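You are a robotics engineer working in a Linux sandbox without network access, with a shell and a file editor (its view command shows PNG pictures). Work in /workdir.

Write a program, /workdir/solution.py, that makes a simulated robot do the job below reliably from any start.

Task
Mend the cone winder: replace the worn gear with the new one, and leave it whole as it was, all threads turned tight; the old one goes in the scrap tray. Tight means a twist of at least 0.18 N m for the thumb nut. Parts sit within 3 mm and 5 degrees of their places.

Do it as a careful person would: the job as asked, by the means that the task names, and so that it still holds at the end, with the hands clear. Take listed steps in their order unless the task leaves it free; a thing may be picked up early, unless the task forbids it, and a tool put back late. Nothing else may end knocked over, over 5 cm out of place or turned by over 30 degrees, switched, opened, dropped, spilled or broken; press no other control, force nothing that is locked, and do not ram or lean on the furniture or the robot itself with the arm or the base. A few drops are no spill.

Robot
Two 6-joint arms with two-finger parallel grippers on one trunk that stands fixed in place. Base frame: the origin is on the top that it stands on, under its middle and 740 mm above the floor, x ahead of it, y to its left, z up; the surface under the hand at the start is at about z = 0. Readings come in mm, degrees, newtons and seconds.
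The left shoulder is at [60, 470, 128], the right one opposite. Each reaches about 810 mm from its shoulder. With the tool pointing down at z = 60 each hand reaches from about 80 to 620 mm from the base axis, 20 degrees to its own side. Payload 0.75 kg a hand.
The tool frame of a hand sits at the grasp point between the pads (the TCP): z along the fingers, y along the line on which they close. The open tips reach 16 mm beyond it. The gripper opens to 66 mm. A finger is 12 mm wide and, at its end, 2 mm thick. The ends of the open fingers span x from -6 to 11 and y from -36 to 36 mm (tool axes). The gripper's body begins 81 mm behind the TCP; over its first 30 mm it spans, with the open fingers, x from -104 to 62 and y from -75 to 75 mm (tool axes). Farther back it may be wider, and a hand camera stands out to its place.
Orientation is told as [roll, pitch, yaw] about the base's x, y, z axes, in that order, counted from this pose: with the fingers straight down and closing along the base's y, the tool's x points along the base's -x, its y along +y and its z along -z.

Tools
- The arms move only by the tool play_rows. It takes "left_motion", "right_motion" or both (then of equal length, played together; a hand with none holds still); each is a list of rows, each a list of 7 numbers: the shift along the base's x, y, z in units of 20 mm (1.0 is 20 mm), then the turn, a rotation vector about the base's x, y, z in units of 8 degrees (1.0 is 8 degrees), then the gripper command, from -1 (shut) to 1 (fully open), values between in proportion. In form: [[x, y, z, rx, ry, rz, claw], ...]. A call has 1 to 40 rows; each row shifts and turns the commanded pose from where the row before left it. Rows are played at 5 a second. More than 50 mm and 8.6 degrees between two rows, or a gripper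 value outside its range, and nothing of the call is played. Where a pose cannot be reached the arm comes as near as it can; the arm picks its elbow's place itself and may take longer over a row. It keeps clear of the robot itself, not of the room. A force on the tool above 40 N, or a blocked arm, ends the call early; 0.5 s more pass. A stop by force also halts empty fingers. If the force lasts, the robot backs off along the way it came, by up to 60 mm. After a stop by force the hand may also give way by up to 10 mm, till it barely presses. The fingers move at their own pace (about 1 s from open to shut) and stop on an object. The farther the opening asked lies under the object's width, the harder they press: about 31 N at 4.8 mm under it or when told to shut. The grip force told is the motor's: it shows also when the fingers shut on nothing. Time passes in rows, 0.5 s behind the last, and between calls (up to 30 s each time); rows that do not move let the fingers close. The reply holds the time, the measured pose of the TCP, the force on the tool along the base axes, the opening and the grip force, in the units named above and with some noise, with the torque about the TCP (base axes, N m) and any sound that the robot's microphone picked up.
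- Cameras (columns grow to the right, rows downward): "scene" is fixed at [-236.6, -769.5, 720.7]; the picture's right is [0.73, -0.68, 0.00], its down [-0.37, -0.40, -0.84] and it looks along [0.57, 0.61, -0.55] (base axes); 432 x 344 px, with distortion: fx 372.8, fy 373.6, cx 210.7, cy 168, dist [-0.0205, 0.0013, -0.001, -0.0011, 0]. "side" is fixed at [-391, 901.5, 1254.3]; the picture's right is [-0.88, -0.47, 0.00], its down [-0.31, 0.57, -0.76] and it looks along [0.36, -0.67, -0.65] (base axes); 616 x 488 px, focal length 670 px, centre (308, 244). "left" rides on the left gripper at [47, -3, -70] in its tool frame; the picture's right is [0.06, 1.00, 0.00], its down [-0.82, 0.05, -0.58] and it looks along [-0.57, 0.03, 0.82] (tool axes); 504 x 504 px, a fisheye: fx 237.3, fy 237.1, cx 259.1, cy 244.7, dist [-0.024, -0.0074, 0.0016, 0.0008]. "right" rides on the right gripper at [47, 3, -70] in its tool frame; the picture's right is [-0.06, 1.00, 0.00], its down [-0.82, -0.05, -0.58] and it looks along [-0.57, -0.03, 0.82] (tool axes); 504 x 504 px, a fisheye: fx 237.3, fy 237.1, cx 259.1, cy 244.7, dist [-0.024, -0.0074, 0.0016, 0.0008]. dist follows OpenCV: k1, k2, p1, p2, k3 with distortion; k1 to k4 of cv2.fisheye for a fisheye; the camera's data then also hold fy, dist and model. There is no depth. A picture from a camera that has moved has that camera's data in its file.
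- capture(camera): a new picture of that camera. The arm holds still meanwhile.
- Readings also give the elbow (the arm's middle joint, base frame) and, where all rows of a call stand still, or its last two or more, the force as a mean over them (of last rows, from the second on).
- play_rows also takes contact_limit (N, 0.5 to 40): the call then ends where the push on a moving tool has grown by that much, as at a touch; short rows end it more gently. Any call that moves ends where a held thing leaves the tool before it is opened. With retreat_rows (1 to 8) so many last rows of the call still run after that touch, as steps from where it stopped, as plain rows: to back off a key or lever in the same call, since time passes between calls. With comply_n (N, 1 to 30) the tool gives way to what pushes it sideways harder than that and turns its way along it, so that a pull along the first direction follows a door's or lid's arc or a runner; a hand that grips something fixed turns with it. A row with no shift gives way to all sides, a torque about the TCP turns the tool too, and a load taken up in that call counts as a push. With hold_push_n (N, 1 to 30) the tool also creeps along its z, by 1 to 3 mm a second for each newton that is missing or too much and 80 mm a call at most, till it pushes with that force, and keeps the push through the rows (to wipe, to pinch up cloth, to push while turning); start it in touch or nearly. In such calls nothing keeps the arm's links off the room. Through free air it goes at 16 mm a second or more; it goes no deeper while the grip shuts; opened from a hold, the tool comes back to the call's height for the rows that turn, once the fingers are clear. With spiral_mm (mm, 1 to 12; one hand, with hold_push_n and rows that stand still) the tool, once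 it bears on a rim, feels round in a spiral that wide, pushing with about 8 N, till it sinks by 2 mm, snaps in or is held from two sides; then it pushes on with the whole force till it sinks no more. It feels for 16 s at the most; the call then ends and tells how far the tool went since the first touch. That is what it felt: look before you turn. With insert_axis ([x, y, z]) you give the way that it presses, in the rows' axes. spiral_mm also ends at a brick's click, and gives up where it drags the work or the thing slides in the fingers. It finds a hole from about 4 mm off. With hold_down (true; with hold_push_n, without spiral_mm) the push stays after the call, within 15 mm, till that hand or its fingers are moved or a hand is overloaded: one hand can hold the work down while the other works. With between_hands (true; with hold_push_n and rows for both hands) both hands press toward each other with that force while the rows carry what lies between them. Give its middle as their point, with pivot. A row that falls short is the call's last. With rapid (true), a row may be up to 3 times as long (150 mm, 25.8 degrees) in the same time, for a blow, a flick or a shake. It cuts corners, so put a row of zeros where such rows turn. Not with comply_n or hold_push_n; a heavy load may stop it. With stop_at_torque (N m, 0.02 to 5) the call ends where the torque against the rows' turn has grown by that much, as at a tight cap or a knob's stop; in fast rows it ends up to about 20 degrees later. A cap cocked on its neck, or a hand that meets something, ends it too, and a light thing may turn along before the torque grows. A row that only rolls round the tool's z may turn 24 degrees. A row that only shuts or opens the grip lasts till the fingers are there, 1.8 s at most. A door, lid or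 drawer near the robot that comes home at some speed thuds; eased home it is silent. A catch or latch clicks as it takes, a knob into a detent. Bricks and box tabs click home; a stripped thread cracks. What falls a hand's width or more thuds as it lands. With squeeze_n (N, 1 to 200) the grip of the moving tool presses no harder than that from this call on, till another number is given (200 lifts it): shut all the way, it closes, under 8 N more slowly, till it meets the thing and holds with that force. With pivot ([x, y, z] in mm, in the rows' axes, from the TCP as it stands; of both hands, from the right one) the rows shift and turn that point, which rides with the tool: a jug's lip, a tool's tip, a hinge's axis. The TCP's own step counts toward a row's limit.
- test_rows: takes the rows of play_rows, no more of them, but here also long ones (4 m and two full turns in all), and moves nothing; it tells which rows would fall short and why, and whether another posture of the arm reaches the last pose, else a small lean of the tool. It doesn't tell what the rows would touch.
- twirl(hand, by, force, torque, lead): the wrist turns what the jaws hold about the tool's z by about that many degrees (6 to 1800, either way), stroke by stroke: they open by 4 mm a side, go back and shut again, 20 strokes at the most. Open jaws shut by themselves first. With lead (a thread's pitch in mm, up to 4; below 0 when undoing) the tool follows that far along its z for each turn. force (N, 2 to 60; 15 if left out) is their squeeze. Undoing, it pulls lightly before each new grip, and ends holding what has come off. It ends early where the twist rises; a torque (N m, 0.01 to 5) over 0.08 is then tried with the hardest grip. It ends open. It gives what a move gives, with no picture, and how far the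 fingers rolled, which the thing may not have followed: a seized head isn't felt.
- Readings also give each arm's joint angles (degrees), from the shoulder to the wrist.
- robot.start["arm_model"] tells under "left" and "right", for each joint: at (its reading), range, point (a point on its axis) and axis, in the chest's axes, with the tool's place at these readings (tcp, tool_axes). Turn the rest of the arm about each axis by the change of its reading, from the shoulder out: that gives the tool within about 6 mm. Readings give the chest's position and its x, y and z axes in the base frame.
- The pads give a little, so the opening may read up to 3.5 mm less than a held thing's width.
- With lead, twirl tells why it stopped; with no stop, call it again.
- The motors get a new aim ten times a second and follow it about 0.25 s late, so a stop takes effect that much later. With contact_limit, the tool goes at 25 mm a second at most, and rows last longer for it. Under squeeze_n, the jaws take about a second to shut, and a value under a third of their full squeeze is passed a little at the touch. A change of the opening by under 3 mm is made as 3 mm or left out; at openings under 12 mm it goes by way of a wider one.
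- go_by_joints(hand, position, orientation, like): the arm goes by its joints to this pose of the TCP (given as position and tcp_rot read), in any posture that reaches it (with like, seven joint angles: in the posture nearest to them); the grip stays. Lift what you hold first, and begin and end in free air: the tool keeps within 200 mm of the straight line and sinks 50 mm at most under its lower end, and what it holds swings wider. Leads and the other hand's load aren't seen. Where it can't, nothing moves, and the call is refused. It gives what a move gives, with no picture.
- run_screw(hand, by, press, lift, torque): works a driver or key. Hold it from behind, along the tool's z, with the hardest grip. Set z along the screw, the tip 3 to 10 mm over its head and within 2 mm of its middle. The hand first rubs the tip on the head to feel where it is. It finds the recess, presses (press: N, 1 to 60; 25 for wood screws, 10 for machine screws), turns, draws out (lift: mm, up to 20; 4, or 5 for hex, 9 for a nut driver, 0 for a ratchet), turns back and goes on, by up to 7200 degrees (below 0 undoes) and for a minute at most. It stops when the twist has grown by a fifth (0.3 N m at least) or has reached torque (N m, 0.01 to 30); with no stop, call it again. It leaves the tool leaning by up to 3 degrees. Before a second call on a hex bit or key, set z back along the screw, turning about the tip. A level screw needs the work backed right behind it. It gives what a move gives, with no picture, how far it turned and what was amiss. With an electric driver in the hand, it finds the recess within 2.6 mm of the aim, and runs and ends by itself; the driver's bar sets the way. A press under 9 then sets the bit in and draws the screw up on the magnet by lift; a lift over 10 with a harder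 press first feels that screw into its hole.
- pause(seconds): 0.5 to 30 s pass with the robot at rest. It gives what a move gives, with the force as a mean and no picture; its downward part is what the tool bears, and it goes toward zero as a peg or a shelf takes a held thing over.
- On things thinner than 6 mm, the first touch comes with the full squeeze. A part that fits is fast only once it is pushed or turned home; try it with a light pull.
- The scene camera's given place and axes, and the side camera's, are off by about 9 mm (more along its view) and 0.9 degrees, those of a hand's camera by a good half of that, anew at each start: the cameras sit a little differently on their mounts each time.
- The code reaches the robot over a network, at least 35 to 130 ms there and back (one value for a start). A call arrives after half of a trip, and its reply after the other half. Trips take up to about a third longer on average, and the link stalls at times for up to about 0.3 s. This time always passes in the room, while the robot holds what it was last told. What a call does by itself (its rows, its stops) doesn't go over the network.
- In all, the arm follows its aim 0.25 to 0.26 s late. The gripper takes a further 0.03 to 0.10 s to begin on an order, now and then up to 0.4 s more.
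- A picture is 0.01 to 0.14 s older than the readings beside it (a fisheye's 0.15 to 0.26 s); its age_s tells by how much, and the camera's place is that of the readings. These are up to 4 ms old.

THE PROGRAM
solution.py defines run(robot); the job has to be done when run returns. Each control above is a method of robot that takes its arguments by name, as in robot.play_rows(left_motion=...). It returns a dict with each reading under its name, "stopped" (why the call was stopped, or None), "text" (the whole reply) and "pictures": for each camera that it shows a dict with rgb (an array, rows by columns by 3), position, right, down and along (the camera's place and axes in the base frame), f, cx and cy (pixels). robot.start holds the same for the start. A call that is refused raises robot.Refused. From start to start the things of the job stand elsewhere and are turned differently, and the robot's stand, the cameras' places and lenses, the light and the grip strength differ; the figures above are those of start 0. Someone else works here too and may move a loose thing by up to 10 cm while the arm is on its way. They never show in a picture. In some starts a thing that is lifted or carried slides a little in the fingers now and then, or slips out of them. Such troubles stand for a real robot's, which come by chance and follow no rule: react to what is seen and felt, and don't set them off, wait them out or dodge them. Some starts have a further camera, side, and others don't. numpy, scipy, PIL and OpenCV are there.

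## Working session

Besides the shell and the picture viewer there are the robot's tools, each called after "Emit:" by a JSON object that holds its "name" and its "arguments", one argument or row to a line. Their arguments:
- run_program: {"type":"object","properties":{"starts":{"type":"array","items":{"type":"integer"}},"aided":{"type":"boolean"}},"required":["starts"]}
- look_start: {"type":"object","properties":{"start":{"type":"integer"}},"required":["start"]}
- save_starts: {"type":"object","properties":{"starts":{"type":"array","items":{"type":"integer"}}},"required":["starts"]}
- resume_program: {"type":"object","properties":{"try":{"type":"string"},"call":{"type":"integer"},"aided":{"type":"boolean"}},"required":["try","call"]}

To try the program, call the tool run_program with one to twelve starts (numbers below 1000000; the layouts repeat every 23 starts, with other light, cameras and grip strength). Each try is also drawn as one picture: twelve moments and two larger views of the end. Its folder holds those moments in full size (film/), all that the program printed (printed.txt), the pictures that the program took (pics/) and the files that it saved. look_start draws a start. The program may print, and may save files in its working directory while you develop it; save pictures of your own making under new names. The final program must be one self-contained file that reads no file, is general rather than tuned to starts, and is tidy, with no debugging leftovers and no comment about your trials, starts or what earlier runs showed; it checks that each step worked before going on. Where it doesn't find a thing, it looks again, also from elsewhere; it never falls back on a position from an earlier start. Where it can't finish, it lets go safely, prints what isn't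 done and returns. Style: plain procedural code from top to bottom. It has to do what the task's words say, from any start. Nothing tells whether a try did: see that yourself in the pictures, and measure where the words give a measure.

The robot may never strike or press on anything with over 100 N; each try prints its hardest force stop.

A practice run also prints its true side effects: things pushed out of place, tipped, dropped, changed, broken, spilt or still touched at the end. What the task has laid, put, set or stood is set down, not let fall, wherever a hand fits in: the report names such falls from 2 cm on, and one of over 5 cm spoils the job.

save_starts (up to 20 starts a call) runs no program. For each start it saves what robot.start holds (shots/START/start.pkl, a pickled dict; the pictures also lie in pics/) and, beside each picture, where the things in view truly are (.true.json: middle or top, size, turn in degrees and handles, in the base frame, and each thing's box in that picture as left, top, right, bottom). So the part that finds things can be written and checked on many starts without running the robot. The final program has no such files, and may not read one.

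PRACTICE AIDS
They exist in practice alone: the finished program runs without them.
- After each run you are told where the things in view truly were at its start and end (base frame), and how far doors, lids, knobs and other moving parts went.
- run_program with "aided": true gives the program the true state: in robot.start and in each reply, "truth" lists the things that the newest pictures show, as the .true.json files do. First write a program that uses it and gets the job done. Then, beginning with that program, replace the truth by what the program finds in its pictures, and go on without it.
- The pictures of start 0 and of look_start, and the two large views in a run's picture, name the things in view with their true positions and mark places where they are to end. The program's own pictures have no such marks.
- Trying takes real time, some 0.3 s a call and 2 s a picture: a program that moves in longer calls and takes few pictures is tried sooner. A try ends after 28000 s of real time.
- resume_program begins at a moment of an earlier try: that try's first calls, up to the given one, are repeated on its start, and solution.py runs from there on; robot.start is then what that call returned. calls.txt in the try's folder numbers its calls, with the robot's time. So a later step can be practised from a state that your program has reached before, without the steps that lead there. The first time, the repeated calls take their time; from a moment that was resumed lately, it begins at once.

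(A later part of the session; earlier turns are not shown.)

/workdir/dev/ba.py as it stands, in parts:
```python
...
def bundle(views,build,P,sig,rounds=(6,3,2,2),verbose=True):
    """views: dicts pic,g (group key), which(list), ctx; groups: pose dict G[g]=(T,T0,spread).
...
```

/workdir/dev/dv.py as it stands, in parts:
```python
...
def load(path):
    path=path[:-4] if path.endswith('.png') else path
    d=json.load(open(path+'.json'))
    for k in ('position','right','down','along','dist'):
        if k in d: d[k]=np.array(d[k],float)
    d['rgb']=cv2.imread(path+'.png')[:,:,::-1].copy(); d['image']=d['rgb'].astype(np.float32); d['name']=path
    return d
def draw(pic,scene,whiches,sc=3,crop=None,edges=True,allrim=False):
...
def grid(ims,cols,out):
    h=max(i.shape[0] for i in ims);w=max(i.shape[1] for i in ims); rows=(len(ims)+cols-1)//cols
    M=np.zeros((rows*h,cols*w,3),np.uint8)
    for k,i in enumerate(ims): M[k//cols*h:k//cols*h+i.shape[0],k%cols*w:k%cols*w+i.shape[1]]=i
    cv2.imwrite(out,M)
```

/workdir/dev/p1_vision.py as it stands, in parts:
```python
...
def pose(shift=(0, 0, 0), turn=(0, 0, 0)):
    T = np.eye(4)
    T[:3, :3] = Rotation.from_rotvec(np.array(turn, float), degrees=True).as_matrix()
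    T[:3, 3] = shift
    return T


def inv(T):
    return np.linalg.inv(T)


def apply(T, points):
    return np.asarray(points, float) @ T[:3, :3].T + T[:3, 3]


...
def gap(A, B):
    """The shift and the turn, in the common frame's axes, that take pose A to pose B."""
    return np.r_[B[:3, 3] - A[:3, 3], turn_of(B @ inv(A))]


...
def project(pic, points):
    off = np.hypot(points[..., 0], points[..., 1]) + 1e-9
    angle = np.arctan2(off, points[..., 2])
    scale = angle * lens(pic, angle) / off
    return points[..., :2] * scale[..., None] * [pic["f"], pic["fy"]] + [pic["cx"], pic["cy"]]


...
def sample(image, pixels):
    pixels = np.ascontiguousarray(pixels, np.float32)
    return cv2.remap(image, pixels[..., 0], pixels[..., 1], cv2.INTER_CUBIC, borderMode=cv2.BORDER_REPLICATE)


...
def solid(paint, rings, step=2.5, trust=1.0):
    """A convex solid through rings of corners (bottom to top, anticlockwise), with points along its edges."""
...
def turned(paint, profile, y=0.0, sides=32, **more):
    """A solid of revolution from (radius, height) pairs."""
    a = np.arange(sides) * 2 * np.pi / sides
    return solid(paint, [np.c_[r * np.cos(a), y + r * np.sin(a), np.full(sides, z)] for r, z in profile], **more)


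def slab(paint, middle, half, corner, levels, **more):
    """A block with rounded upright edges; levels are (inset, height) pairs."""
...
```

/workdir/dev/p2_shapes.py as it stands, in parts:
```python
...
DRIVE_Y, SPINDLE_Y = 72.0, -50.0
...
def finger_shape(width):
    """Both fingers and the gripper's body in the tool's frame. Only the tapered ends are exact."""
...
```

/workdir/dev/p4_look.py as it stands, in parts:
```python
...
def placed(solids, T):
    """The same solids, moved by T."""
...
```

```bash
cd /workdir; ls runs/018_start0 runs/018_start0/pics | head -120; tail -5 runs/018_start0/calls.txt; tail -40 runs/018_start0/printed.txt; cat dev/dv.py; cat dev/ba.py
```

```text
runs/018_start0:
calls.txt
film
film.png
k0131.7_0.pkl
k0134.4_1.pkl
k0136.7_2.pkl
k0150.3_3.pkl
k0166.4_4.pkl
k0182.1_5.pkl
k0195.2_6.pkl
k0208.7_7.pkl
k0229.2_8.pkl
k0237.9_9.pkl
k0242.2_10.pkl
k0251.7_11.pkl
k0254.6_12.pkl
k0257.7_13.pkl
k0261.0_14.pkl
k0263.1_15.pkl
k0265.5_16.pkl
k0267.8_17.pkl
k0272.1_18.pkl
k0274.3_19.pkl
k0276.4_20.pkl
k0278.6_21.pkl
k0280.8_22.pkl
k0282.3_23.pkl
k0285.6_24.pkl
k0288.0_25.pkl
k0291.6_26.pkl
k0294.6_27.pkl
k0299.9_28.pkl
pics
printed.txt
solution.py
state_nutup.pkl
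state_open.pkl
trace.pkl

runs/018_start0/pics:
123_right.json
123_right.png
126_right.json
126_right.png
129_right.json
129_right.png
132_right.json
132_right.png
136_side.json
136_side.png
143_right.json
143_right.png
146_side.json
146_side.png
156_right.json
156_right.png
160_side.json
160_side.png
169_right.json
169_right.png
172_side.json
172_side.png
177_right.json
177_right.png
180_side.json
180_side.png
186_right.json
186_right.png
189_side.json
189_side.png
191_side.json
191_side.png
204_right.json
204_right.png
208_side.json
208_side.png
210_side.json
210_side.png
212_right.json
212_right.png
214_side.json
214_side.png
216_right.json
216_right.png
223_side.json
223_side.png
225_right.json
225_right.png
227_right.json
227_right.png
229_right.json
229_right.png
233_left.json
233_left.png
235_left.json
235_left.png
237_left.json
237_left.png
240_left.json
240_left.png
244_side.json
244_side.png
245_left.json
245_left.png
247_side.json
247_side.png
248_left.json
248_left.png
251_side.json
251_side.png
252_left.json
252_left.png
254_side.json
254_side.png
255_left.json
255_left.png
257_side.json
257_side.png
258_left.json
230 292.2 s capture
231 294.6 s play_rows
232 295.1 s capture
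233 299.9 s play_rows
234 300.4 s capture
[235] rolled right [-0.53 -0.7  93.66] [  -0.32   -0.2  -125.66] F [2.5, -0.1, 8.0] M [-0.01, 0.01, -0.03] w 25.4 31.3 None []
[235] TRUE thumb nut [255.0, 10.0, 82.0] 68.0 0
[236] pull right [-0.74 -0.56 97.14] [  -0.43   -0.27 -125.28] F [0.2, 0.2, -3.2] M [0.07, -0.02, 0.01] w 25.4 31.0 None []
[236] TRUE thumb nut [255.0, 10.0, 86.0] 68.0 0
[238] look right 294 0.74 [0.41 1.43 0.65 0.01 0.16 0.04] [ -1.05  -1.43 112.79]
[240] TRUE thumb nut [254.0, 11.0, 128.0] 68.0 0
[242] look right 343 0.78 [-1.04 -1.04  0.09  0.14 -0.16  0.03] [  0.32   1.64 143.62]
[242] STATE nutup
[248] put right [100.18 -61.18  31.22] [-0.06  0.14 29.8 ] F [-4.6, -5.9, 6.4] M [0.08, 0.0, 0.01] w 25.4 30.9 None []
[250] TRUE thumb nut [354.0, -52.0, 19.0] -137.0 0
[252] look right 183 0.93 [ 0.37  0.94 -0.16 -0.07  0.11 -0.06] [ 98.44 -59.38  67.62]
[255] look right 514 0.89 [-0.15 -0.93 -0.12 -0.06 -0.11 -0.01] [ 40.89 -57.44 150.58]
[258] look right 506 0.98 [0.01 0.09 0.34 0.06 0.1  0.04] [  19.76 -218.81  175.92]
[261] look left 494 0.96 [ 0.59 -0.17 -0.07 -0.01  0.13  0.13] [ -0.33  62.6  165.27]
[263] look left 485 0.95 [ 0.39  0.18 -0.51 -0.02  0.01  0.02] [  1.92  27.53 117.68]
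[266] look left 397 0.92 [-0.08  0.91 -0.04 -0.06 -0.06  0.02] [-0.47 26.39 79.82]
[268] look left 390 0.92 [ 0.4   0.17 -0.14 -0.02 -0.01  0.02] [-0.77 27.62 74.22]
[271] shut left [ 0.44 27.23 74.42] [ 0.18  0.21 90.16] F [1.3, -1.8, 1.3] M [0.14, 0.1, 0.02] w 29.4 31.2 None []
[272] lift left [ 0.06 27.85 76.69] [ 0.57 -0.03 90.13] F [-0.3, -1.2, -4.1] M [-0.04, -0.05, -0.01] w 29.4 31.5 None []
[272] TRUE bridge plate [254.0, 31.0, 64.0] -90.0 0
[272] TRUE cone winder base [255.0, 30.0, 44.0] -90.0 0
[274] lift left [ 0.04 27.77 82.24] [ 0.88  0.11 90.2 ] F [-0.4, -2.4, -5.5] M [-0.09, -0.03, 0.06] w 29.4 31.2 None []
[274] TRUE bridge plate [254.0, 31.0, 69.0] -90.0 1
[274] TRUE cone winder base [255.0, 30.0, 44.0] -90.0 0
[276] lift left [ 0.55 28.61 95.6 ] [ 0.63  0.13 90.25] F [-0.6, -0.6, -5.3] M [-0.11, -0.05, 0.0] w 29.4 31.3 None []
[276] TRUE bridge plate [255.0, 31.0, 83.0] -90.0 0
[276] TRUE cone winder base [255.0, 30.0, 44.0] -90.0 0
[279] lift left [  0.08  27.82 106.85] [ 0.51 -0.15 90.42] F [-0.7, 0.9, -4.0] M [-0.07, -0.01, 0.0] w 29.4 31.0 None []
[279] TRUE bridge plate [255.0, 31.0, 94.0] -90.0 0
[279] TRUE cone winder base [255.0, 30.0, 44.0] -90.0 0
[281] lift left [ -0.21  28.63 120.26] [ 0.85  0.45 90.17] F [-0.1, -0.4, -3.9] M [-0.07, -0.05, 0.05] w 29.4 31.1 None []
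[281] TRUE bridge plate [254.0, 32.0, 107.0] -90.0 1
[281] TRUE cone winder base [255.0, 30.0, 44.0] -90.0 0
[282] look left 232 0.9 [-0.6  -1.2   0.33  0.03  0.08 -0.05] [ -0.12  29.12 134.03]
[286] look left 186 0.96 [-0.19  0.77  0.26  0.09 -0.35 -0.04] [121.06 168.58 138.87]
[288] look left 93 0.86 [ 0.18  0.01  0.04  0.12 -0.02  0.03] [122.13 165.82  47.04]
[292] look right 394 0.88 [ 0.27 -0.36 -0.01 -0.01 -0.04 -0.02] [ 34.11  -4.29 150.98]
[295] look right 276 0.76 [ 0.42  0.7  -0.35 -0.25  0.07 -0.1 ] [  7.45   2.93 113.14]
[300] look right 295 0.82 [-0.3  -0.94  0.11  0.34 -0.08  0.19] [  8.41  -1.65 117.19]
[300] STATE open
import sys,json,os
sys.path.insert(0,'/workdir/dev')
exec(open('/workdir/dev/p1_vision.py').read())
np.set_printoptions(precision=2,suppress=True,linewidth=170)
def load(path):
    path=path[:-4] if path.endswith('.png') else path
    d=json.load(open(path+'.json'))
    for k in ('position','right','down','along','dist'):
        if k in d: d[k]=np.array(d[k],float)
    d['rgb']=cv2.imread(path+'.png')[:,:,::-1].copy(); d['image']=d['rgb'].astype(np.float32); d['name']=path
    return d
def draw(pic,scene,whiches,sc=3,crop=None,edges=True,allrim=False):
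    im=cv2.resize(pic['rgb'][:,:,::-1],None,fx=sc,fy=sc,interpolation=cv2.INTER_CUBIC)
    def pt(p): return tuple(int(round(x)) for x in (np.array(p)+0.5)*sc-0.5)
    for w in whiches:
        if allrim:
            solids,T=scene[w]; eye=inv(T)[:3,3]
            for s in solids:
                sight=eye-s['points']; rim=((sight*s['one']).sum(1)>0)!=((sight*s['other']).sum(1)>0)
                for p in project(pic,apply(T,s['points'][rim])): cv2.circle(im,pt(p),1,(255,0,255),-1)
            continue
        L=outline(pic,scene,w)
        if not len(L['points']): continue
        o,c=find_edges(pic,L,2)
        for p,n,oo,cc in zip(L['pixels'],L['normal'],o,c):
            col=(0,255,0) if cc>0 and abs(oo)<0.5 else (0,200,255) if cc>0 and abs(oo)<1 else (0,0,255) if cc>0 else (255,0,255)
            cv2.circle(im,pt(p),1,col,-1)
    if crop: im=im[int(crop[1]*sc):int(crop[3]*sc),int(crop[0]*sc):int(crop[2]*sc)]
    cv2.putText(im,pic.get('name','')[-22:],(3,14),0,0.5,(0,255,255),1)
    return im
def grid(ims,cols,out):
    h=max(i.shape[0] for i in ims);w=max(i.shape[1] for i in ims); rows=(len(ims)+cols-1)//cols
    M=np.zeros((rows*h,cols*w,3),np.uint8)
    for k,i in enumerate(ims): M[k//cols*h:k//cols*h+i.shape[0],k%cols*w:k%cols*w+i.shape[1]]=i
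    cv2.imwrite(out,M)
from dv import *
def edge_pts(s,M,edge,share):
    V=s['corners'].reshape(-1,M,3); N=np.roll(V,-1,1)
    start=np.r_[V.reshape(-1,3),V[:-1].reshape(-1,3)]; span=np.r_[(N-V).reshape(-1,3),(V[1:]-V[:-1]).reshape(-1,3)]
    return start[edge]+span[edge]*share[:,None]
def ringsize(s):
    n=len(s['corners']); return n-(len(s['normals'])-2)
def bundle(views,build,P,sig,rounds=(6,3,2,2),verbose=True):
    """views: dicts pic,g (group key), which(list), ctx; groups: pose dict G[g]=(T,T0,spread).
    build(P,view)-> list of (solids,Tlocal or None(fixed world: given Tcam))"""
    G=views[0]['G']; keys=list(G); names=[k for k in P if k in sig]; P0=dict(P)
    for reach in rounds:
        cor=[]
        for v in views:
            sc=[(s,G[g][0]@T if g is not None else T) for s,g,T in build(P,v)]
            for w in v['which']:
                L=outline(v['pic'],sc,w)
                if len(L['points'])<5: continue
                o,c=find_edges(v['pic'],L,reach); goal=L['pixels']+o[:,None]*L['normal']
                ed=np.array([sc[w][0][a]['edge'][b] for a,b in L['source']]); sh=np.array([sc[w][0][a]['share'][b] for a,b in L['source']])
                cor.append((v,w,L,goal,c,ed,sh))
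        def pts(P):
            cache={};out=[]
            for v,w,L,goal,c,ed,sh in cor:
                key=v.get('shape',id(v))
                if key not in cache: cache[key]=build(P,v)
                s,g,T=cache[key][w]; X_=np.zeros((len(ed),3))
                for a in np.unique(L['source'][:,0]):
                    m=L['source'][:,0]==a; X_[m]=edge_pts(s[a],ringsize(s[a]),ed[m],sh[m])
                out.append(apply(T,X_))
            return out
        base=pts(P); dP=[]
        for n in names:
            Q=dict(P);Q[n]+=0.01; dP.append([(a-b)/0.01 for a,b in zip(pts(Q),base)])
        gs=[build(P,c[0])[c[1]][1] for c in cor]
        x=np.zeros(len(names))
        for tol in np.maximum(reach*np.array([0.6,0.4,0.25,0.15,0.15]),0.5):
            n=len(names)+6*len(keys); H=np.zeros((n,n)); b=np.zeros(n); allm=[]
            for i,(v,w,L,goal,c,ed,sh) in enumerate(cor):
                g=gs[i]; T=G[g][0]; X_=base[i]+sum(d[i]*xx for d,xx in zip(dP,x))
                f=lambda T,X_:((project(v['pic'],apply(T,X_))-goal)*L['normal']).sum(1)
                m=f(T,X_); J=np.array([(f(T,X_+0.01*d[i])-m)/0.01 for d in dP]+[(f(T@pose(e[:3],e[3:]),X_)-m)/0.01 for e in 0.01*np.eye(6)]).T
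                wt=L['trust']*c/(1+(m/tol)**2)**1.5/(4*tol)**2
                idx=np.r_[np.arange(len(names)),len(names)+6*keys.index(g)+np.arange(6)]
                H[np.ix_(idx,idx)]+=J.T@(J*wt[:,None]); b[idx]-=J.T@(wt*m); allm.append(m[c>0])
            for j,nm in enumerate(names):
                H[j,j]+=1/sig[nm]**2; b[j]-=(P[nm]+x[j]-P0[nm])/sig[nm]**2
            for j,g in enumerate(keys):
                T,T0,sp=G[g]; idx=len(names)+6*j+np.arange(6); H[idx,idx]+=1/np.array(sp,float)**2; b[idx]-=gap(np.eye(4),inv(T0)@T)/np.array(sp,float)**2
            d=np.linalg.solve(H,b); x+=d[:len(names)]
            for j,g in enumerate(keys):
                e=d[len(names)+6*j:][:6]; G[g]=(G[g][0]@pose(e[:3],e[3:]),)+G[g][1:]
        for j,nm in enumerate(names): P[nm]+=x[j]
        m=np.concatenate(allm); sd=np.sqrt(np.diag(np.linalg.inv(H)))
        if verbose: print('reach',reach,'n',len(m),'mad',np.median(np.abs(m)).round(3),'in1',(np.abs(m)<1).mean().round(2))
    print(', '.join(f'{nm}={P[nm]:.2f}({sd[j]:.2f})' for j,nm in enumerate(names)))
    return P
```

```bash
cd /workdir; ls runs/018_start0/pics | tail -24; cat dev/mont.py; cd runs/018_start0/pics; python3 ../../../dev/mont.py /workdir/v/a.png 3 1.2 $(ls *_right.png | tail -3) $(ls *_left.png | tail -3)
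```

```text
251_side.json
251_side.png
252_left.json
252_left.png
254_side.json
254_side.png
255_left.json
255_left.png
257_side.json
257_side.png
258_left.json
258_left.png
260_left.json
260_left.png
262_left.json
262_left.png
264_left.json
264_left.png
267_right.json
267_right.png
269_right.json
269_right.png
271_right.json
271_right.png
import sys,cv2,numpy as np
def mont(files,out,cols,scale=1.0,crop=None,label=True):
    ims=[]
    for f in files:
        im=cv2.imread(f) if isinstance(f,str) else f
        if crop: im=im[crop[1]:crop[3],crop[0]:crop[2]]
        im=cv2.resize(im,None,fx=scale,fy=scale,interpolation=cv2.INTER_CUBIC if scale>1 else cv2.INTER_AREA)
        if label and isinstance(f,str): cv2.putText(im,'/'.join(f.split('/')[-3:]).replace('pics/',''),(3,14),0,0.45,(0,255,255),1)
        ims.append(im)
    h=max(i.shape[0] for i in ims);w=max(i.shape[1] for i in ims)
    rows=(len(ims)+cols-1)//cols
    M=np.zeros((rows*h,cols*w,3),np.uint8)
    for k,i in enumerate(ims): M[k//cols*h:k//cols*h+i.shape[0],k%cols*w:k%cols*w+i.shape[1]]=i
    cv2.imwrite(out,M)
if __name__=='__main__':
    out=sys.argv[1];cols=int(sys.argv[2]);sc=float(sys.argv[3]);a=sys.argv[4:]
    crop=None
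    if ',' in a[0]: crop=[int(x) for x in a[0].split(',')];a=a[1:]
    mont(a,out,cols,sc,crop)
```

View /workdir/v/a.png

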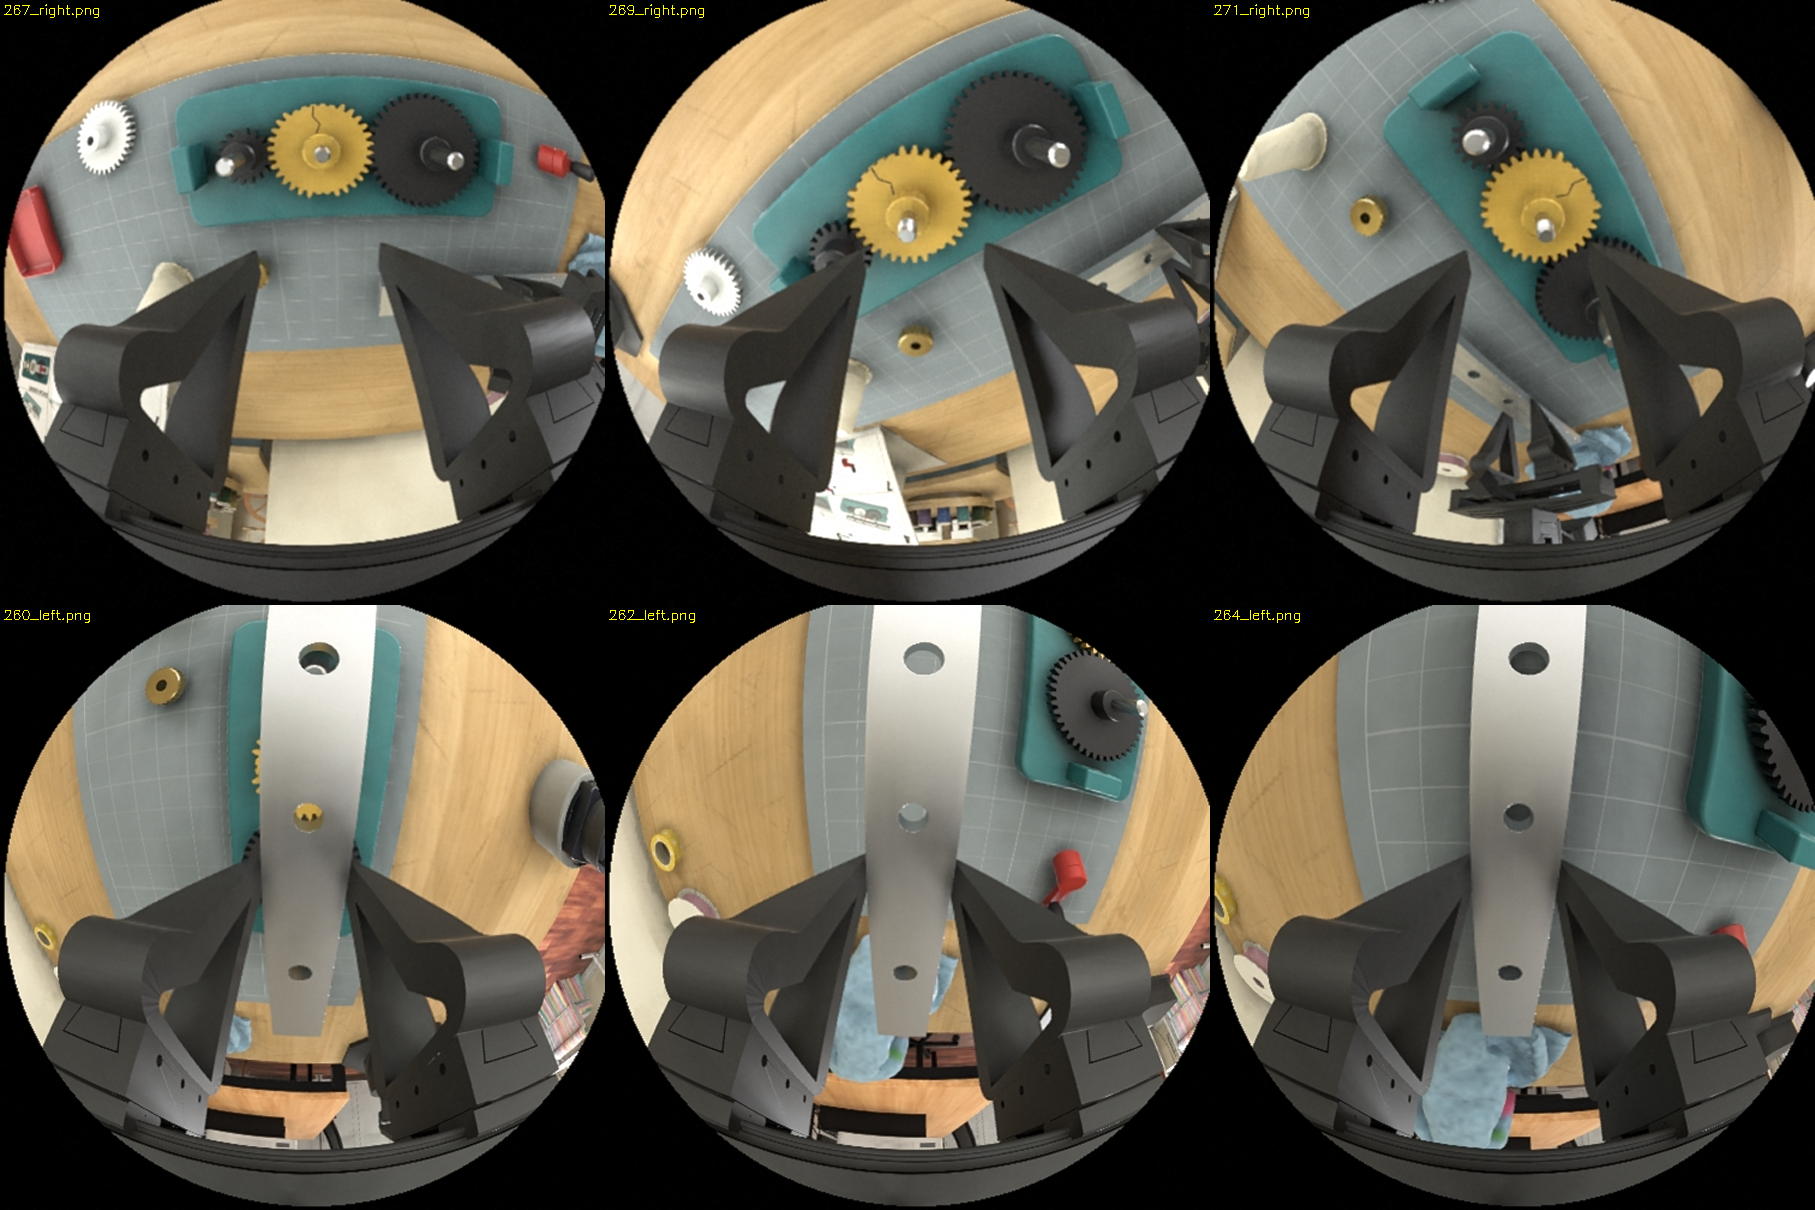

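```bash
cd /workdir; python3 - <<'E'
import cv2,numpy as np
d='runs/018_start0/pics/'
a=cv2.imread(d+'269_right.png')[30:240,160:420]; b=cv2.imread(d+'271_right.png')[50:260,150:410]
c=cv2.imread(d+'267_right.png')[60:180,50:310]; e=cv2.imread(d+'260_left.png')[10:130,140:400]
f=lambda x:cv2.resize(x,None,fx=3.6,fy=3.6,interpolation=cv2.INTER_CUBIC)
cv2.imwrite('v/a.png',np.vstack([np.hstack([f(a),f(b)]),np.hstack([f(c),f(e)])]))
E
cat shots/0/pics/000_scene.true.json | head -c 5000
```

```text
{"time_s": 0.0, "things": [{"name": "drive gear", "centre": [255.0, 82.0, 58.0], "size": [79.0, 79.0, 52.0], "yaw": -90.0, "tilt": 0, "foot_top_z": [32.0, 84.0], "box": [122, 171, 147, 189]}, {"name": "spindle gear", "centre": [255.0, -40.0, 58.0], "size": [35.0, 35.0, 52.0], "yaw": -90.0, "tilt": 0, "foot_top_z": [32.0, 84.0], "box": [152, 195, 161, 203]}, {"name": "new gear", "centre": [208.0, -172.0, 23.0], "size": [63.0, 63.0, 24.0], "yaw": -121.0, "tilt": 0, "foot_top_z": [11.0, 35.0], "box": [162, 224, 188, 244]}, {"name": "bridge plate", "centre": [255.0, 30.0, 62.0], "size": [232.0, 30.0, 10.0], "yaw": -90.0, "tilt": 0, "foot_top_z": [57.0, 67.0], "box": [120, 162, 172, 201]}, {"name": "thumb nut", "centre": [255.0, 10.0, 75.0], "size": [27.0, 27.0, 16.0], "yaw": -90.0, "tilt": 0, "foot_top_z": [67.0, 83.0], "box": [143, 175, 152, 183]}, {"name": "winding head", "centre": [255.0, -40.0, 104.0], "size": [46.0, 46.0, 70.0], "yaw": -90.0, "tilt": 0, "foot_top_z": [69.0, 139.0], "box": [151, 167, 166, 193]}, {"name": "winder crank", "centre": [255.0, 99.0, 96.0], "size": [60.0, 26.0, 54.0], "yaw": -90.0, "tilt": 0, "foot_top_z": [69.0, 123.0], "box": [123, 150, 139, 173]}, {"name": "worn gear", "centre": [255.0, 10.0, 44.0], "size": [63.0, 63.0, 24.0], "yaw": -84.0, "tilt": 0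, "foot_top_z": [32.0, 56.0], "box": [138, 185, 155, 198]}, {"name": "scrap tray", "top": [270.0, -340.0, 15.0], "size": [96.0, 96.0], "yaw": -90.0}, {"name": "cone winder base", "centre": [255.0, 30.0, 44.0], "size": [244.0, 104.0, 67.0], "yaw": -90.0, "tilt": 0, "foot_top_z": [11.0, 78.0], "box": [112, 168, 182, 218]}, {"name": "cone winder project board", "centre": [320.0, -70.0, 6.0], "size": [720.0, 280.0, 11.0], "yaw": -90.0, "tilt": 0, "foot_top_z": [0.0, 11.0], "box": [84, 140, 310, 300]}, {"name": "scrap tray", "centre": [270.0, -340.0, 22.0], "size": [105.0, 105.0, 22.0], "yaw": -90.0, "tilt": 0, "foot_top_z": [11.0, 33.0], "box": [224, 232, 265, 278]}, {"name": "cone winder leaflet", "centre": [574.0, -405.0, 133.0], "size": [420.0, 193.0, 265.0], "yaw": -90.0, "tilt": 0, "foot_top_z": [0.0, 265.0], "box": [249, 106, 436, 280]}, {"name": "paper tape roll", "centre": [650.0, 220.0, 8.0], "size": [46.0, 46.0, 15.0], "yaw": -90.0, "tilt": 0, "foot_top_z": [0.0, 15.0]}, {"name": "blue t-shirt", "centre": [422.0, 421.0, 34.0], "corners": [[446.0, 523.0, 2.0], [319.0, 346.0, 6.0], [402.0, 314.0, 13.0], [531.0, 411.0, 9.0]], "top_z": 120.0, "own_corners": [[422.0, 352.0, 2.0], [422.0, 409.0, 1.0], [516.0, 450.0, 1.0], [340.0, 362.0, 5.0]], "lies_open": 0.21, "neck": [427.0, 512.0, 2.0], "box": [100, 104, 148, 149]}, {"name": "ribbon reel", "centre": [640.0, 315.0, 11.0], "size": [80.0, 80.0, 22.0], "yaw": -20.0, "tilt": 0, "foot_top_z": [0.0, 22.0], "box": [173, 119, 177, 129]}]}
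```

View /workdir/v/a.png

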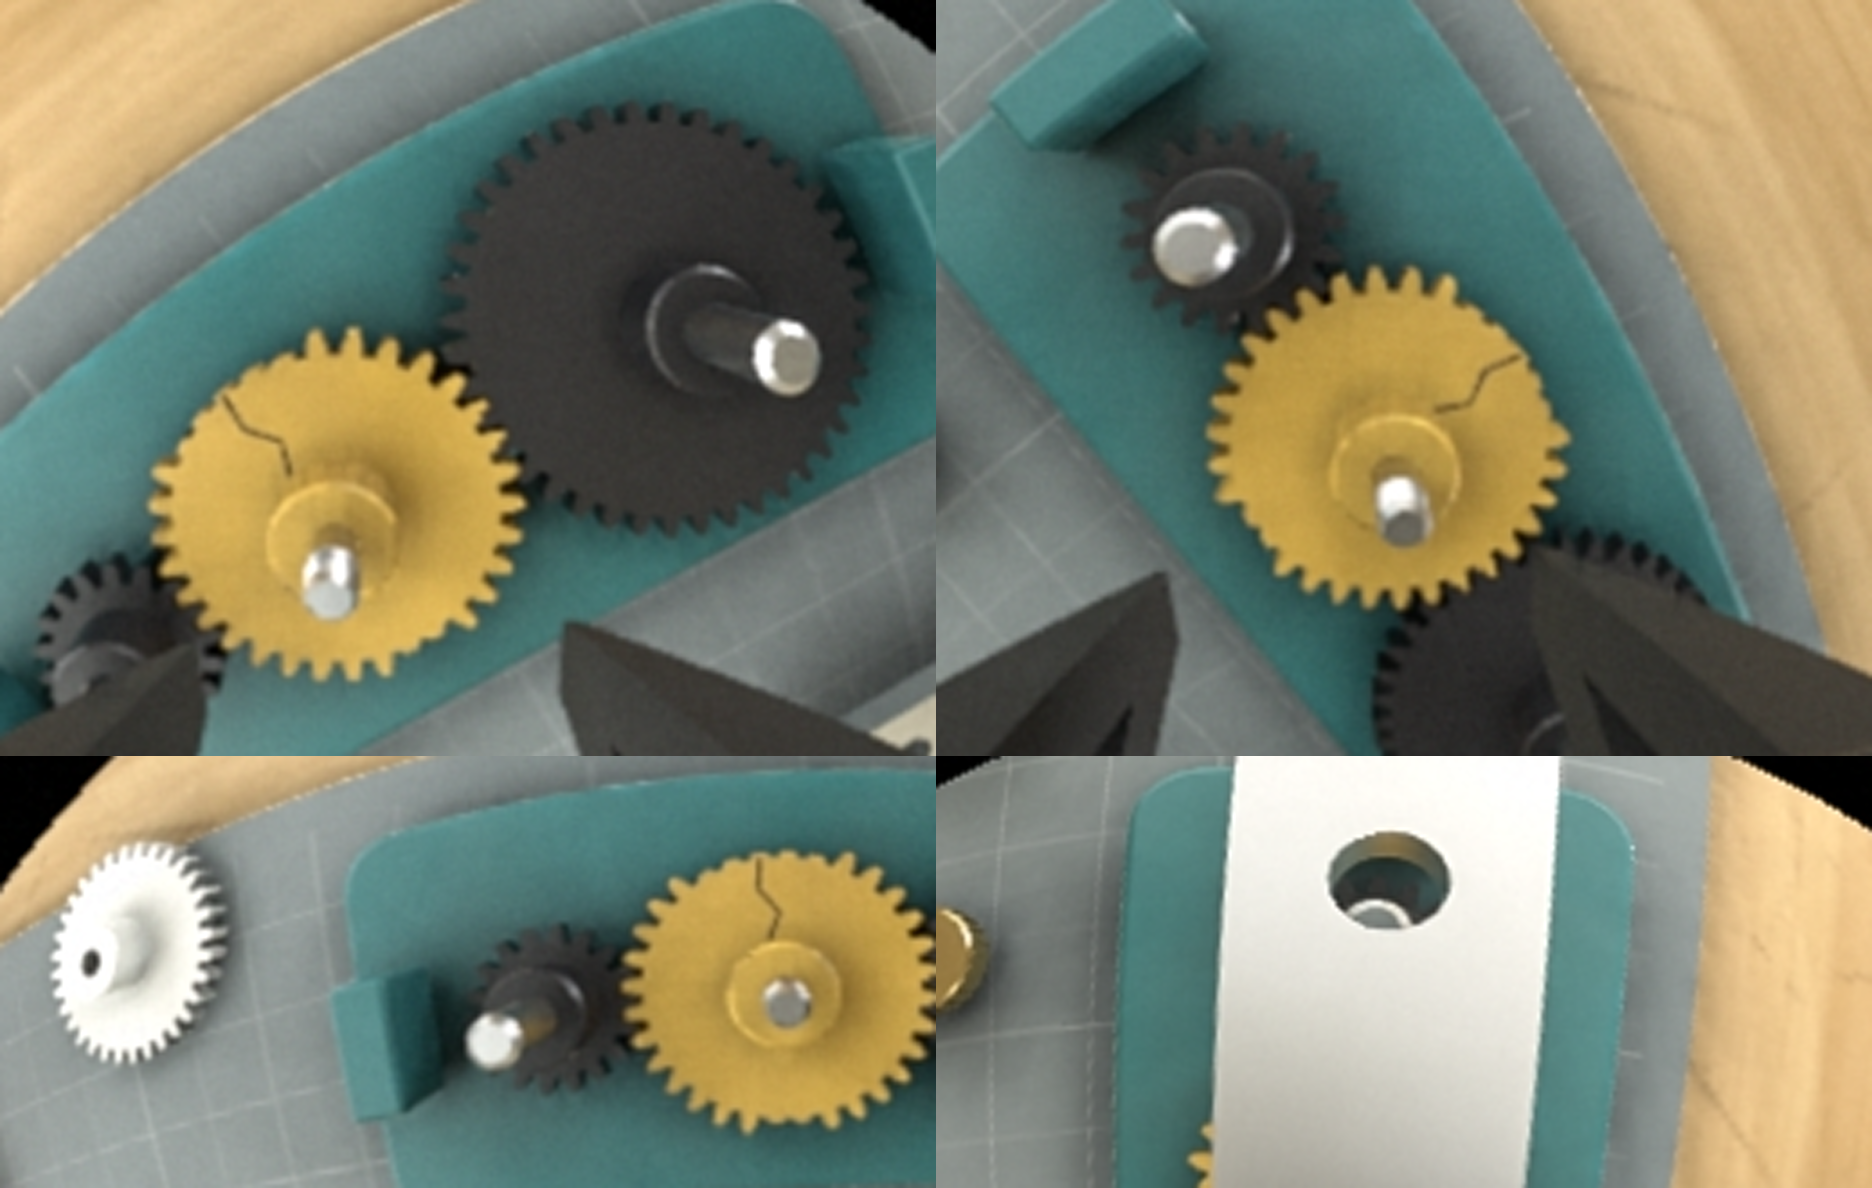

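```bash
cd /workdir; cat > dev/dk.py <<'E'
from dv import *
import pickle,glob
for f in ('p2_shapes','p3_arm','p4_look'): exec(open(f'/workdir/dev/{f}.py').read())
def loadk(path):
    d=pickle.load(open(path,'rb')); d['rgb']=cv2.imdecode(d['png'],1); d['image']=d['rgb'].astype(np.float32); d['name']=path
    d['fingers']=finger_shape(d['width']); return d
def ks(run): return sorted(glob.glob(f'/workdir/runs/{run}/k*.pkl'))
def plane(pic,T,z,x0,x1,y0,y1,res=0.125):
    xs=np.arange(x0,x1,res); ys=np.arange(y0,y1,res); P=np.stack(np.meshgrid(xs,ys,[z]),-1)[:,:,0]
    return sample(pic['rgb'],project(pic,apply(T,P)))[:,:,::-1].copy()
E
cd dev; python3 - <<'E'
from dk import *
K=ks('018_start0'); ims=[]
def circ(im,c,r,x0,y0,res,col=(255,0,255)): cv2.circle(im,(int((c[0]-x0)/res*16),int((c[1]-y0)/res*16)),int(r/res*16),col,1,cv2.LINE_AA,4)
for k in (26,27,28):
    p=loadk(K[k]); T=p['world']
    im=plane(p,T,40,-45,45,-45,45,0.25); circ(im,(0,0),34,-45,-45,.25); circ(im,(0,0),29.5,-45,-45,.25); ims.append(im)
    im=plane(p,T,56,-15,15,-15,15,1/12); circ(im,(0,0),10,-15,-15,1/12); ims.append(im)
    im=plane(p,T,78,-15,15,-15,15,1/12); circ(im,(0,0),4,-15,-15,1/12); ims.append(im)
    im=plane(p,T,84,-15,15,57,87,1/12); circ(im,(0,72),5,-15,57,1/12); ims.append(im)
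    im=plane(p,T,84,-15,15,-65,-35,1/12); circ(im,(0,-50),5,-15,-65,1/12); ims.append(im)
p=loadk(K[24]); T=p['tool']@p['parts']['bridge']['pose']
for y,r in ((-50,5.5),(0,4.5),(72,5.5)):
    im=plane(p,T,10,-18,18,y-18,y+18,1/10); circ(im,(0,y),r,-18,y-18,1/10); ims.append(im)
p=loadk(K[25])
for y,r in ((-50,5.5),(0,4.5)):
    im=plane(p,T,10,-18,18,y-18,y+18,1/10); circ(im,(0,y),r,-18,y-18,1/10); ims.append(im)
grid(ims,5,'/workdir/v/a.png')
E
```

```text
(no output)
```

View /workdir/v/a.png

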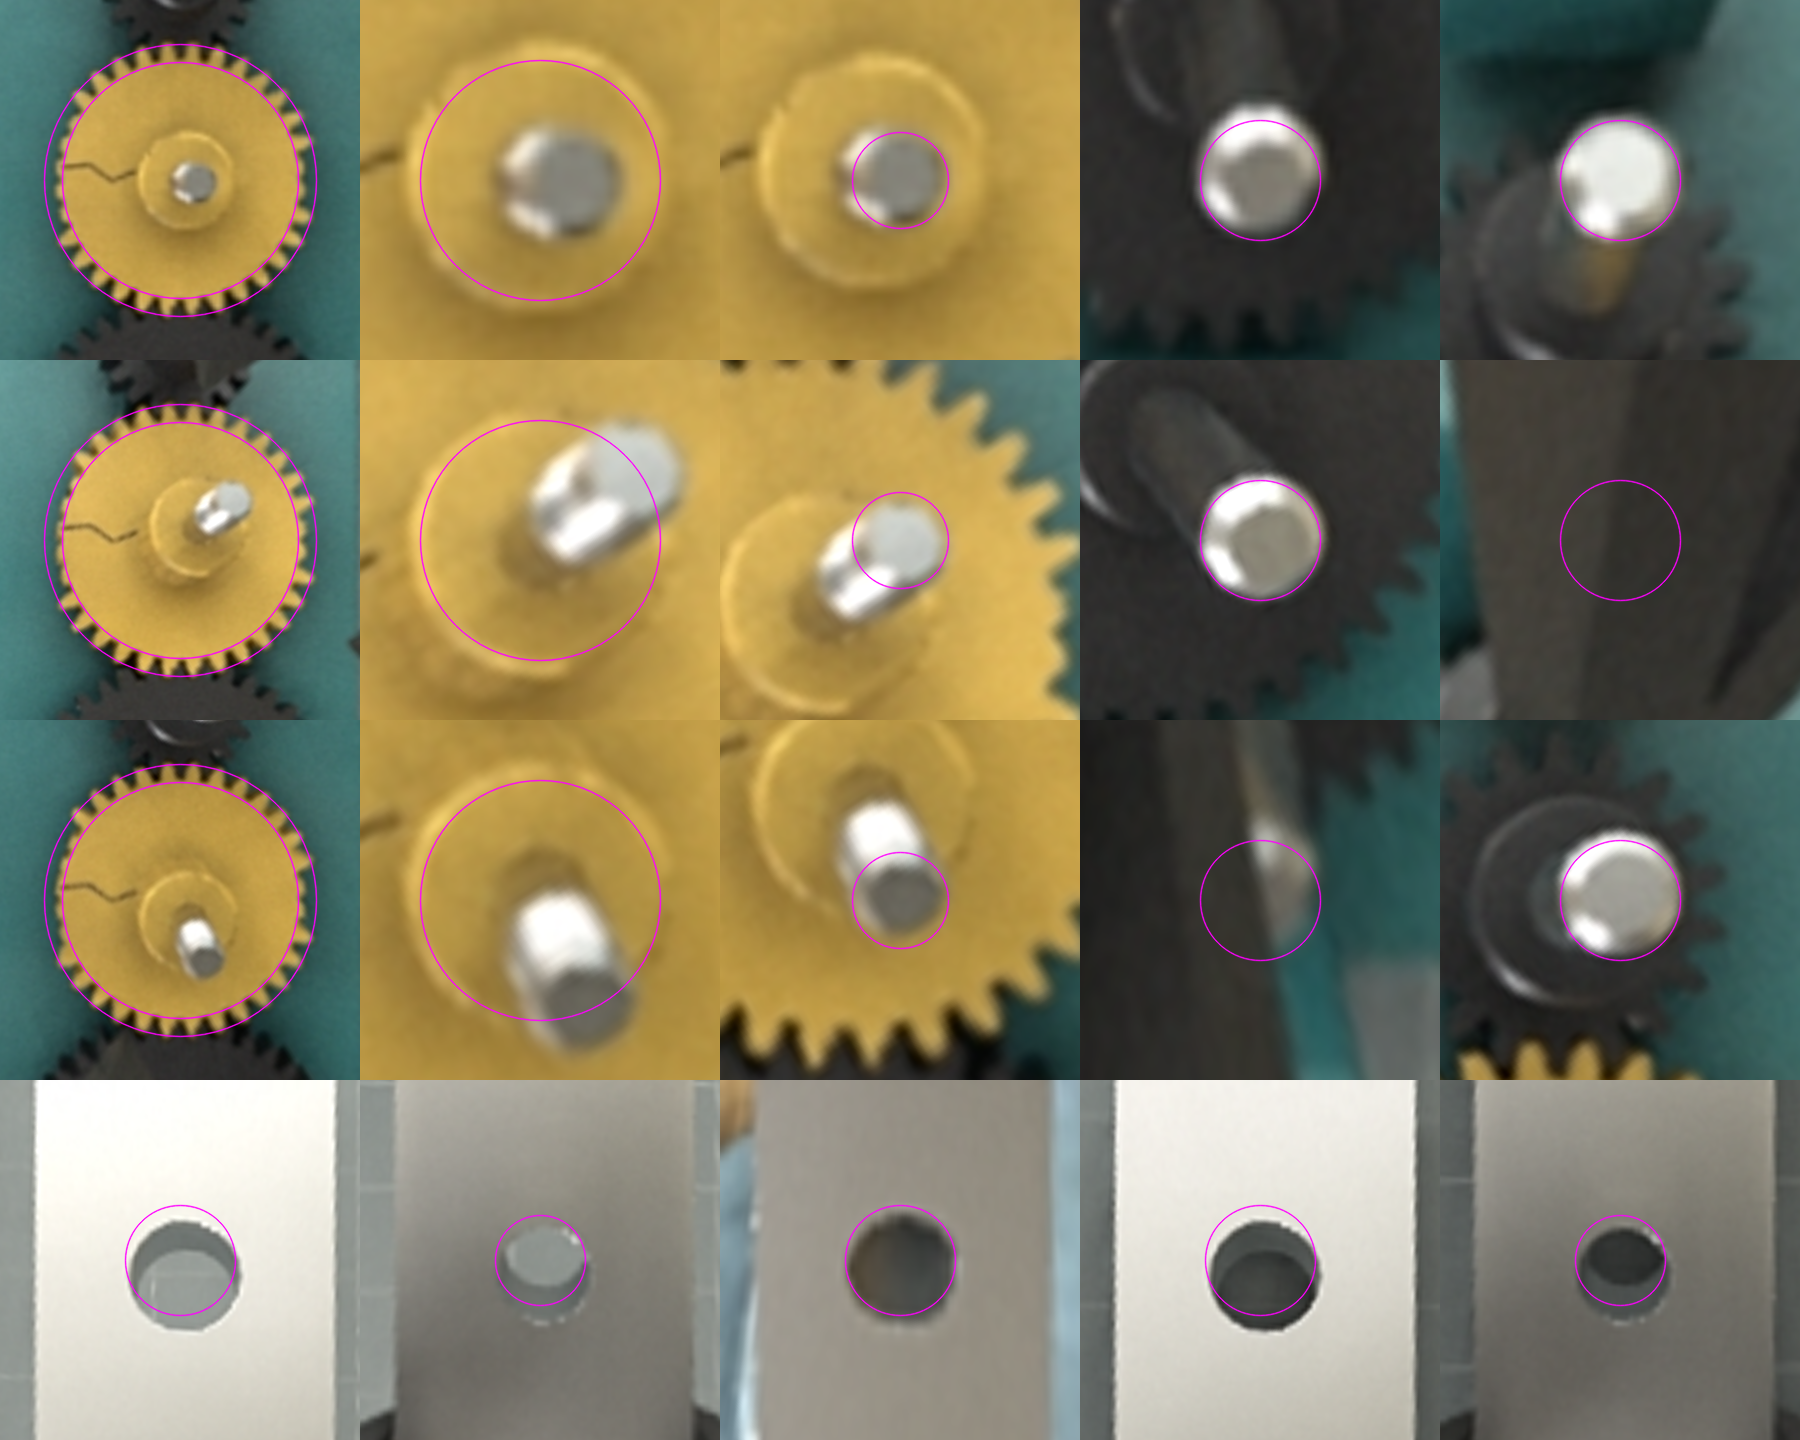

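```bash
cd /workdir/dev; for r in ../runs/01*; do echo $r $(ls $r/k*.pkl 2>/dev/null | wc -l); done; cat > b5.py <<'E'
from dk import *
import ba
K=ks('018_start0')
def gear(paint,P,skip=()):
    out=[turned(paint,[(P['root'],0),(P['root'],P['gh'])],sides=64),turned(paint,[(P['hub'],P['gh']),(P['hub'],24)])]
    for k in range(32):
        if k in skip: continue
        ring=np.array([(P['root']-0.5,-P['wr'],0),(P['tip'],-P['wt'],0),(P['tip'],P['wt'],0),(P['root']-0.5,P['wr'],0)])
        ring=apply(pose(turn=(0,0,P['ph']+k*11.25)),ring)
        out.append(solid(paint,[ring,ring+P['gh']*Z],step=2))
    return out
def build(P,v):
    B=[slab("teal",(P['bx'],P['by']),(P['hx'],P['hy']),P['bc'],[(1.6,P['z0']),(0.5,P['z0']+.5),(0,P['z0']+1.6),(1,P['z1']-1.7),(1.5,P['z1']-.5),(2.7,P['z1'])]),
    slab("teal",(0,P['p1']),(P['px'],P['py']),2,[(0,30),(0,P['pz']-1),(1,P['pz'])]),
    slab("teal",(0,P['p2']),(P['px'],P['py']),2,[(0,30),(0,P['pz']-1),(1,P['pz'])]),
    turned("black",[(42,32),(42,40)],DRIVE_Y,trust=0),turned("black",[(20,32),(20,40)],SPINDLE_Y,trust=0),
    turned("black",[(11,40),(11,56)],DRIVE_Y),turned("black",[(11,40),(11,56)],SPINDLE_Y),
    turned("black",[(5,56),(5,82)],DRIVE_Y,trust=0),turned("black",[(5,56),(5,82)],SPINDLE_Y,trust=0),
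    turned("steel",[(P['sr'],P['sz']),(3.5,P['sz']+1.5)],DRIVE_Y),turned("steel",[(P['sr'],P['sz']),(3.5,P['sz']+1.5)],SPINDLE_Y),
    turned("steel",[(P['pr'],56),(P['pr'],P['pt']-1),(P['pr']-1,P['pt'])])]
    G=placed(gear('yellow',P),pose((P['gx'],P['gy'],32)))
    return [([slab("mat",(P['mx'],P['my']),(P['mhx'],P['mhy']),0.1,[(0,10.6),(0,10.9)],step=5)]+B+G,v['g'],np.eye(4)),(v['pic']['fingers'],None,v['pic']['tool'])]
P=dict(bx=0,by=20,hx=51.9,hy=121.5,bc=15.4,z0=14.8,z1=30.3,p1=128,p2=-88,px=15.5,py=7,pz=57,sr=5,sz=82.5,pr=4,pt=78,root=29.5,tip=34,wr=2.1,wt=.7,gh=8,hub=11,ph=5.6,gx=0,gy=0,mx=64.5,my=-80.3,mhx=139,mhy=359.6)
G={};views=[]
for k in (26,27,28):
    p=loadk(K[k]); G[k]=(p['world'],p['world'],(5,5,5,2,2,2)); views.append(dict(pic=p,g=k,which=[0],G=G))
sig=dict(bx=1,by=1,p1=1,p2=1,px=1,py=1,sr=.5,sz=.5,pr=.5,pt=.5,root=1,tip=.5,wr=.5,wt=.5,gh=1,ph=3,gx=.3,gy=.3,mx=1,my=1)
ba.bundle(views,build,P,sig,(2,2,2))
for k in G: print(gap(inv(G[k][1]),inv(G[k][0])))
grid([draw(v['pic'],[(s,G[g][0]@T if g is not None else T) for s,g,T in build(P,v)],[0],3,(110,10,430,260)) for v in views],2,'/workdir/v/a.png')
E
python3 b5.py
```

```text
../runs/010_start1 2
../runs/011_start2 2
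../runs/012_start0 23
../runs/013_start0 11
../runs/014_start0 3
../runs/015_start1 0
../runs/016_start0 3
../runs/017_start0 5
../runs/018_start0 29
reach 2 n 1773 mad 0.216 in1 0.92
reach 2 n 1856 mad 0.2 in1 0.93
reach 2 n 1779 mad 0.21 in1 0.93
bx=-0.13(0.20), by=20.13(0.39), p1=127.91(0.67), p2=-87.57(0.69), px=15.56(0.34), py=6.56(0.62), sr=5.12(0.12), sz=82.63(0.36), pr=3.80(0.18), pt=77.90(0.47), root=29.60(0.93), tip=33.95(0.20), wr=2.19(0.37), wt=0.89(0.18), gh=8.45(0.67), ph=5.61(0.23), gx=-0.01(0.18), gy=0.06(0.18), mx=64.93(0.34), my=-80.31(0.85)
[-0.58  0.43 -0.62 -0.02 -0.2   0.01]
[-0.82 -0.28 -0.66  0.1  -0.28  0.06]
[-0.44  0.49 -0.63 -0.03 -0.2   0.  ]
```

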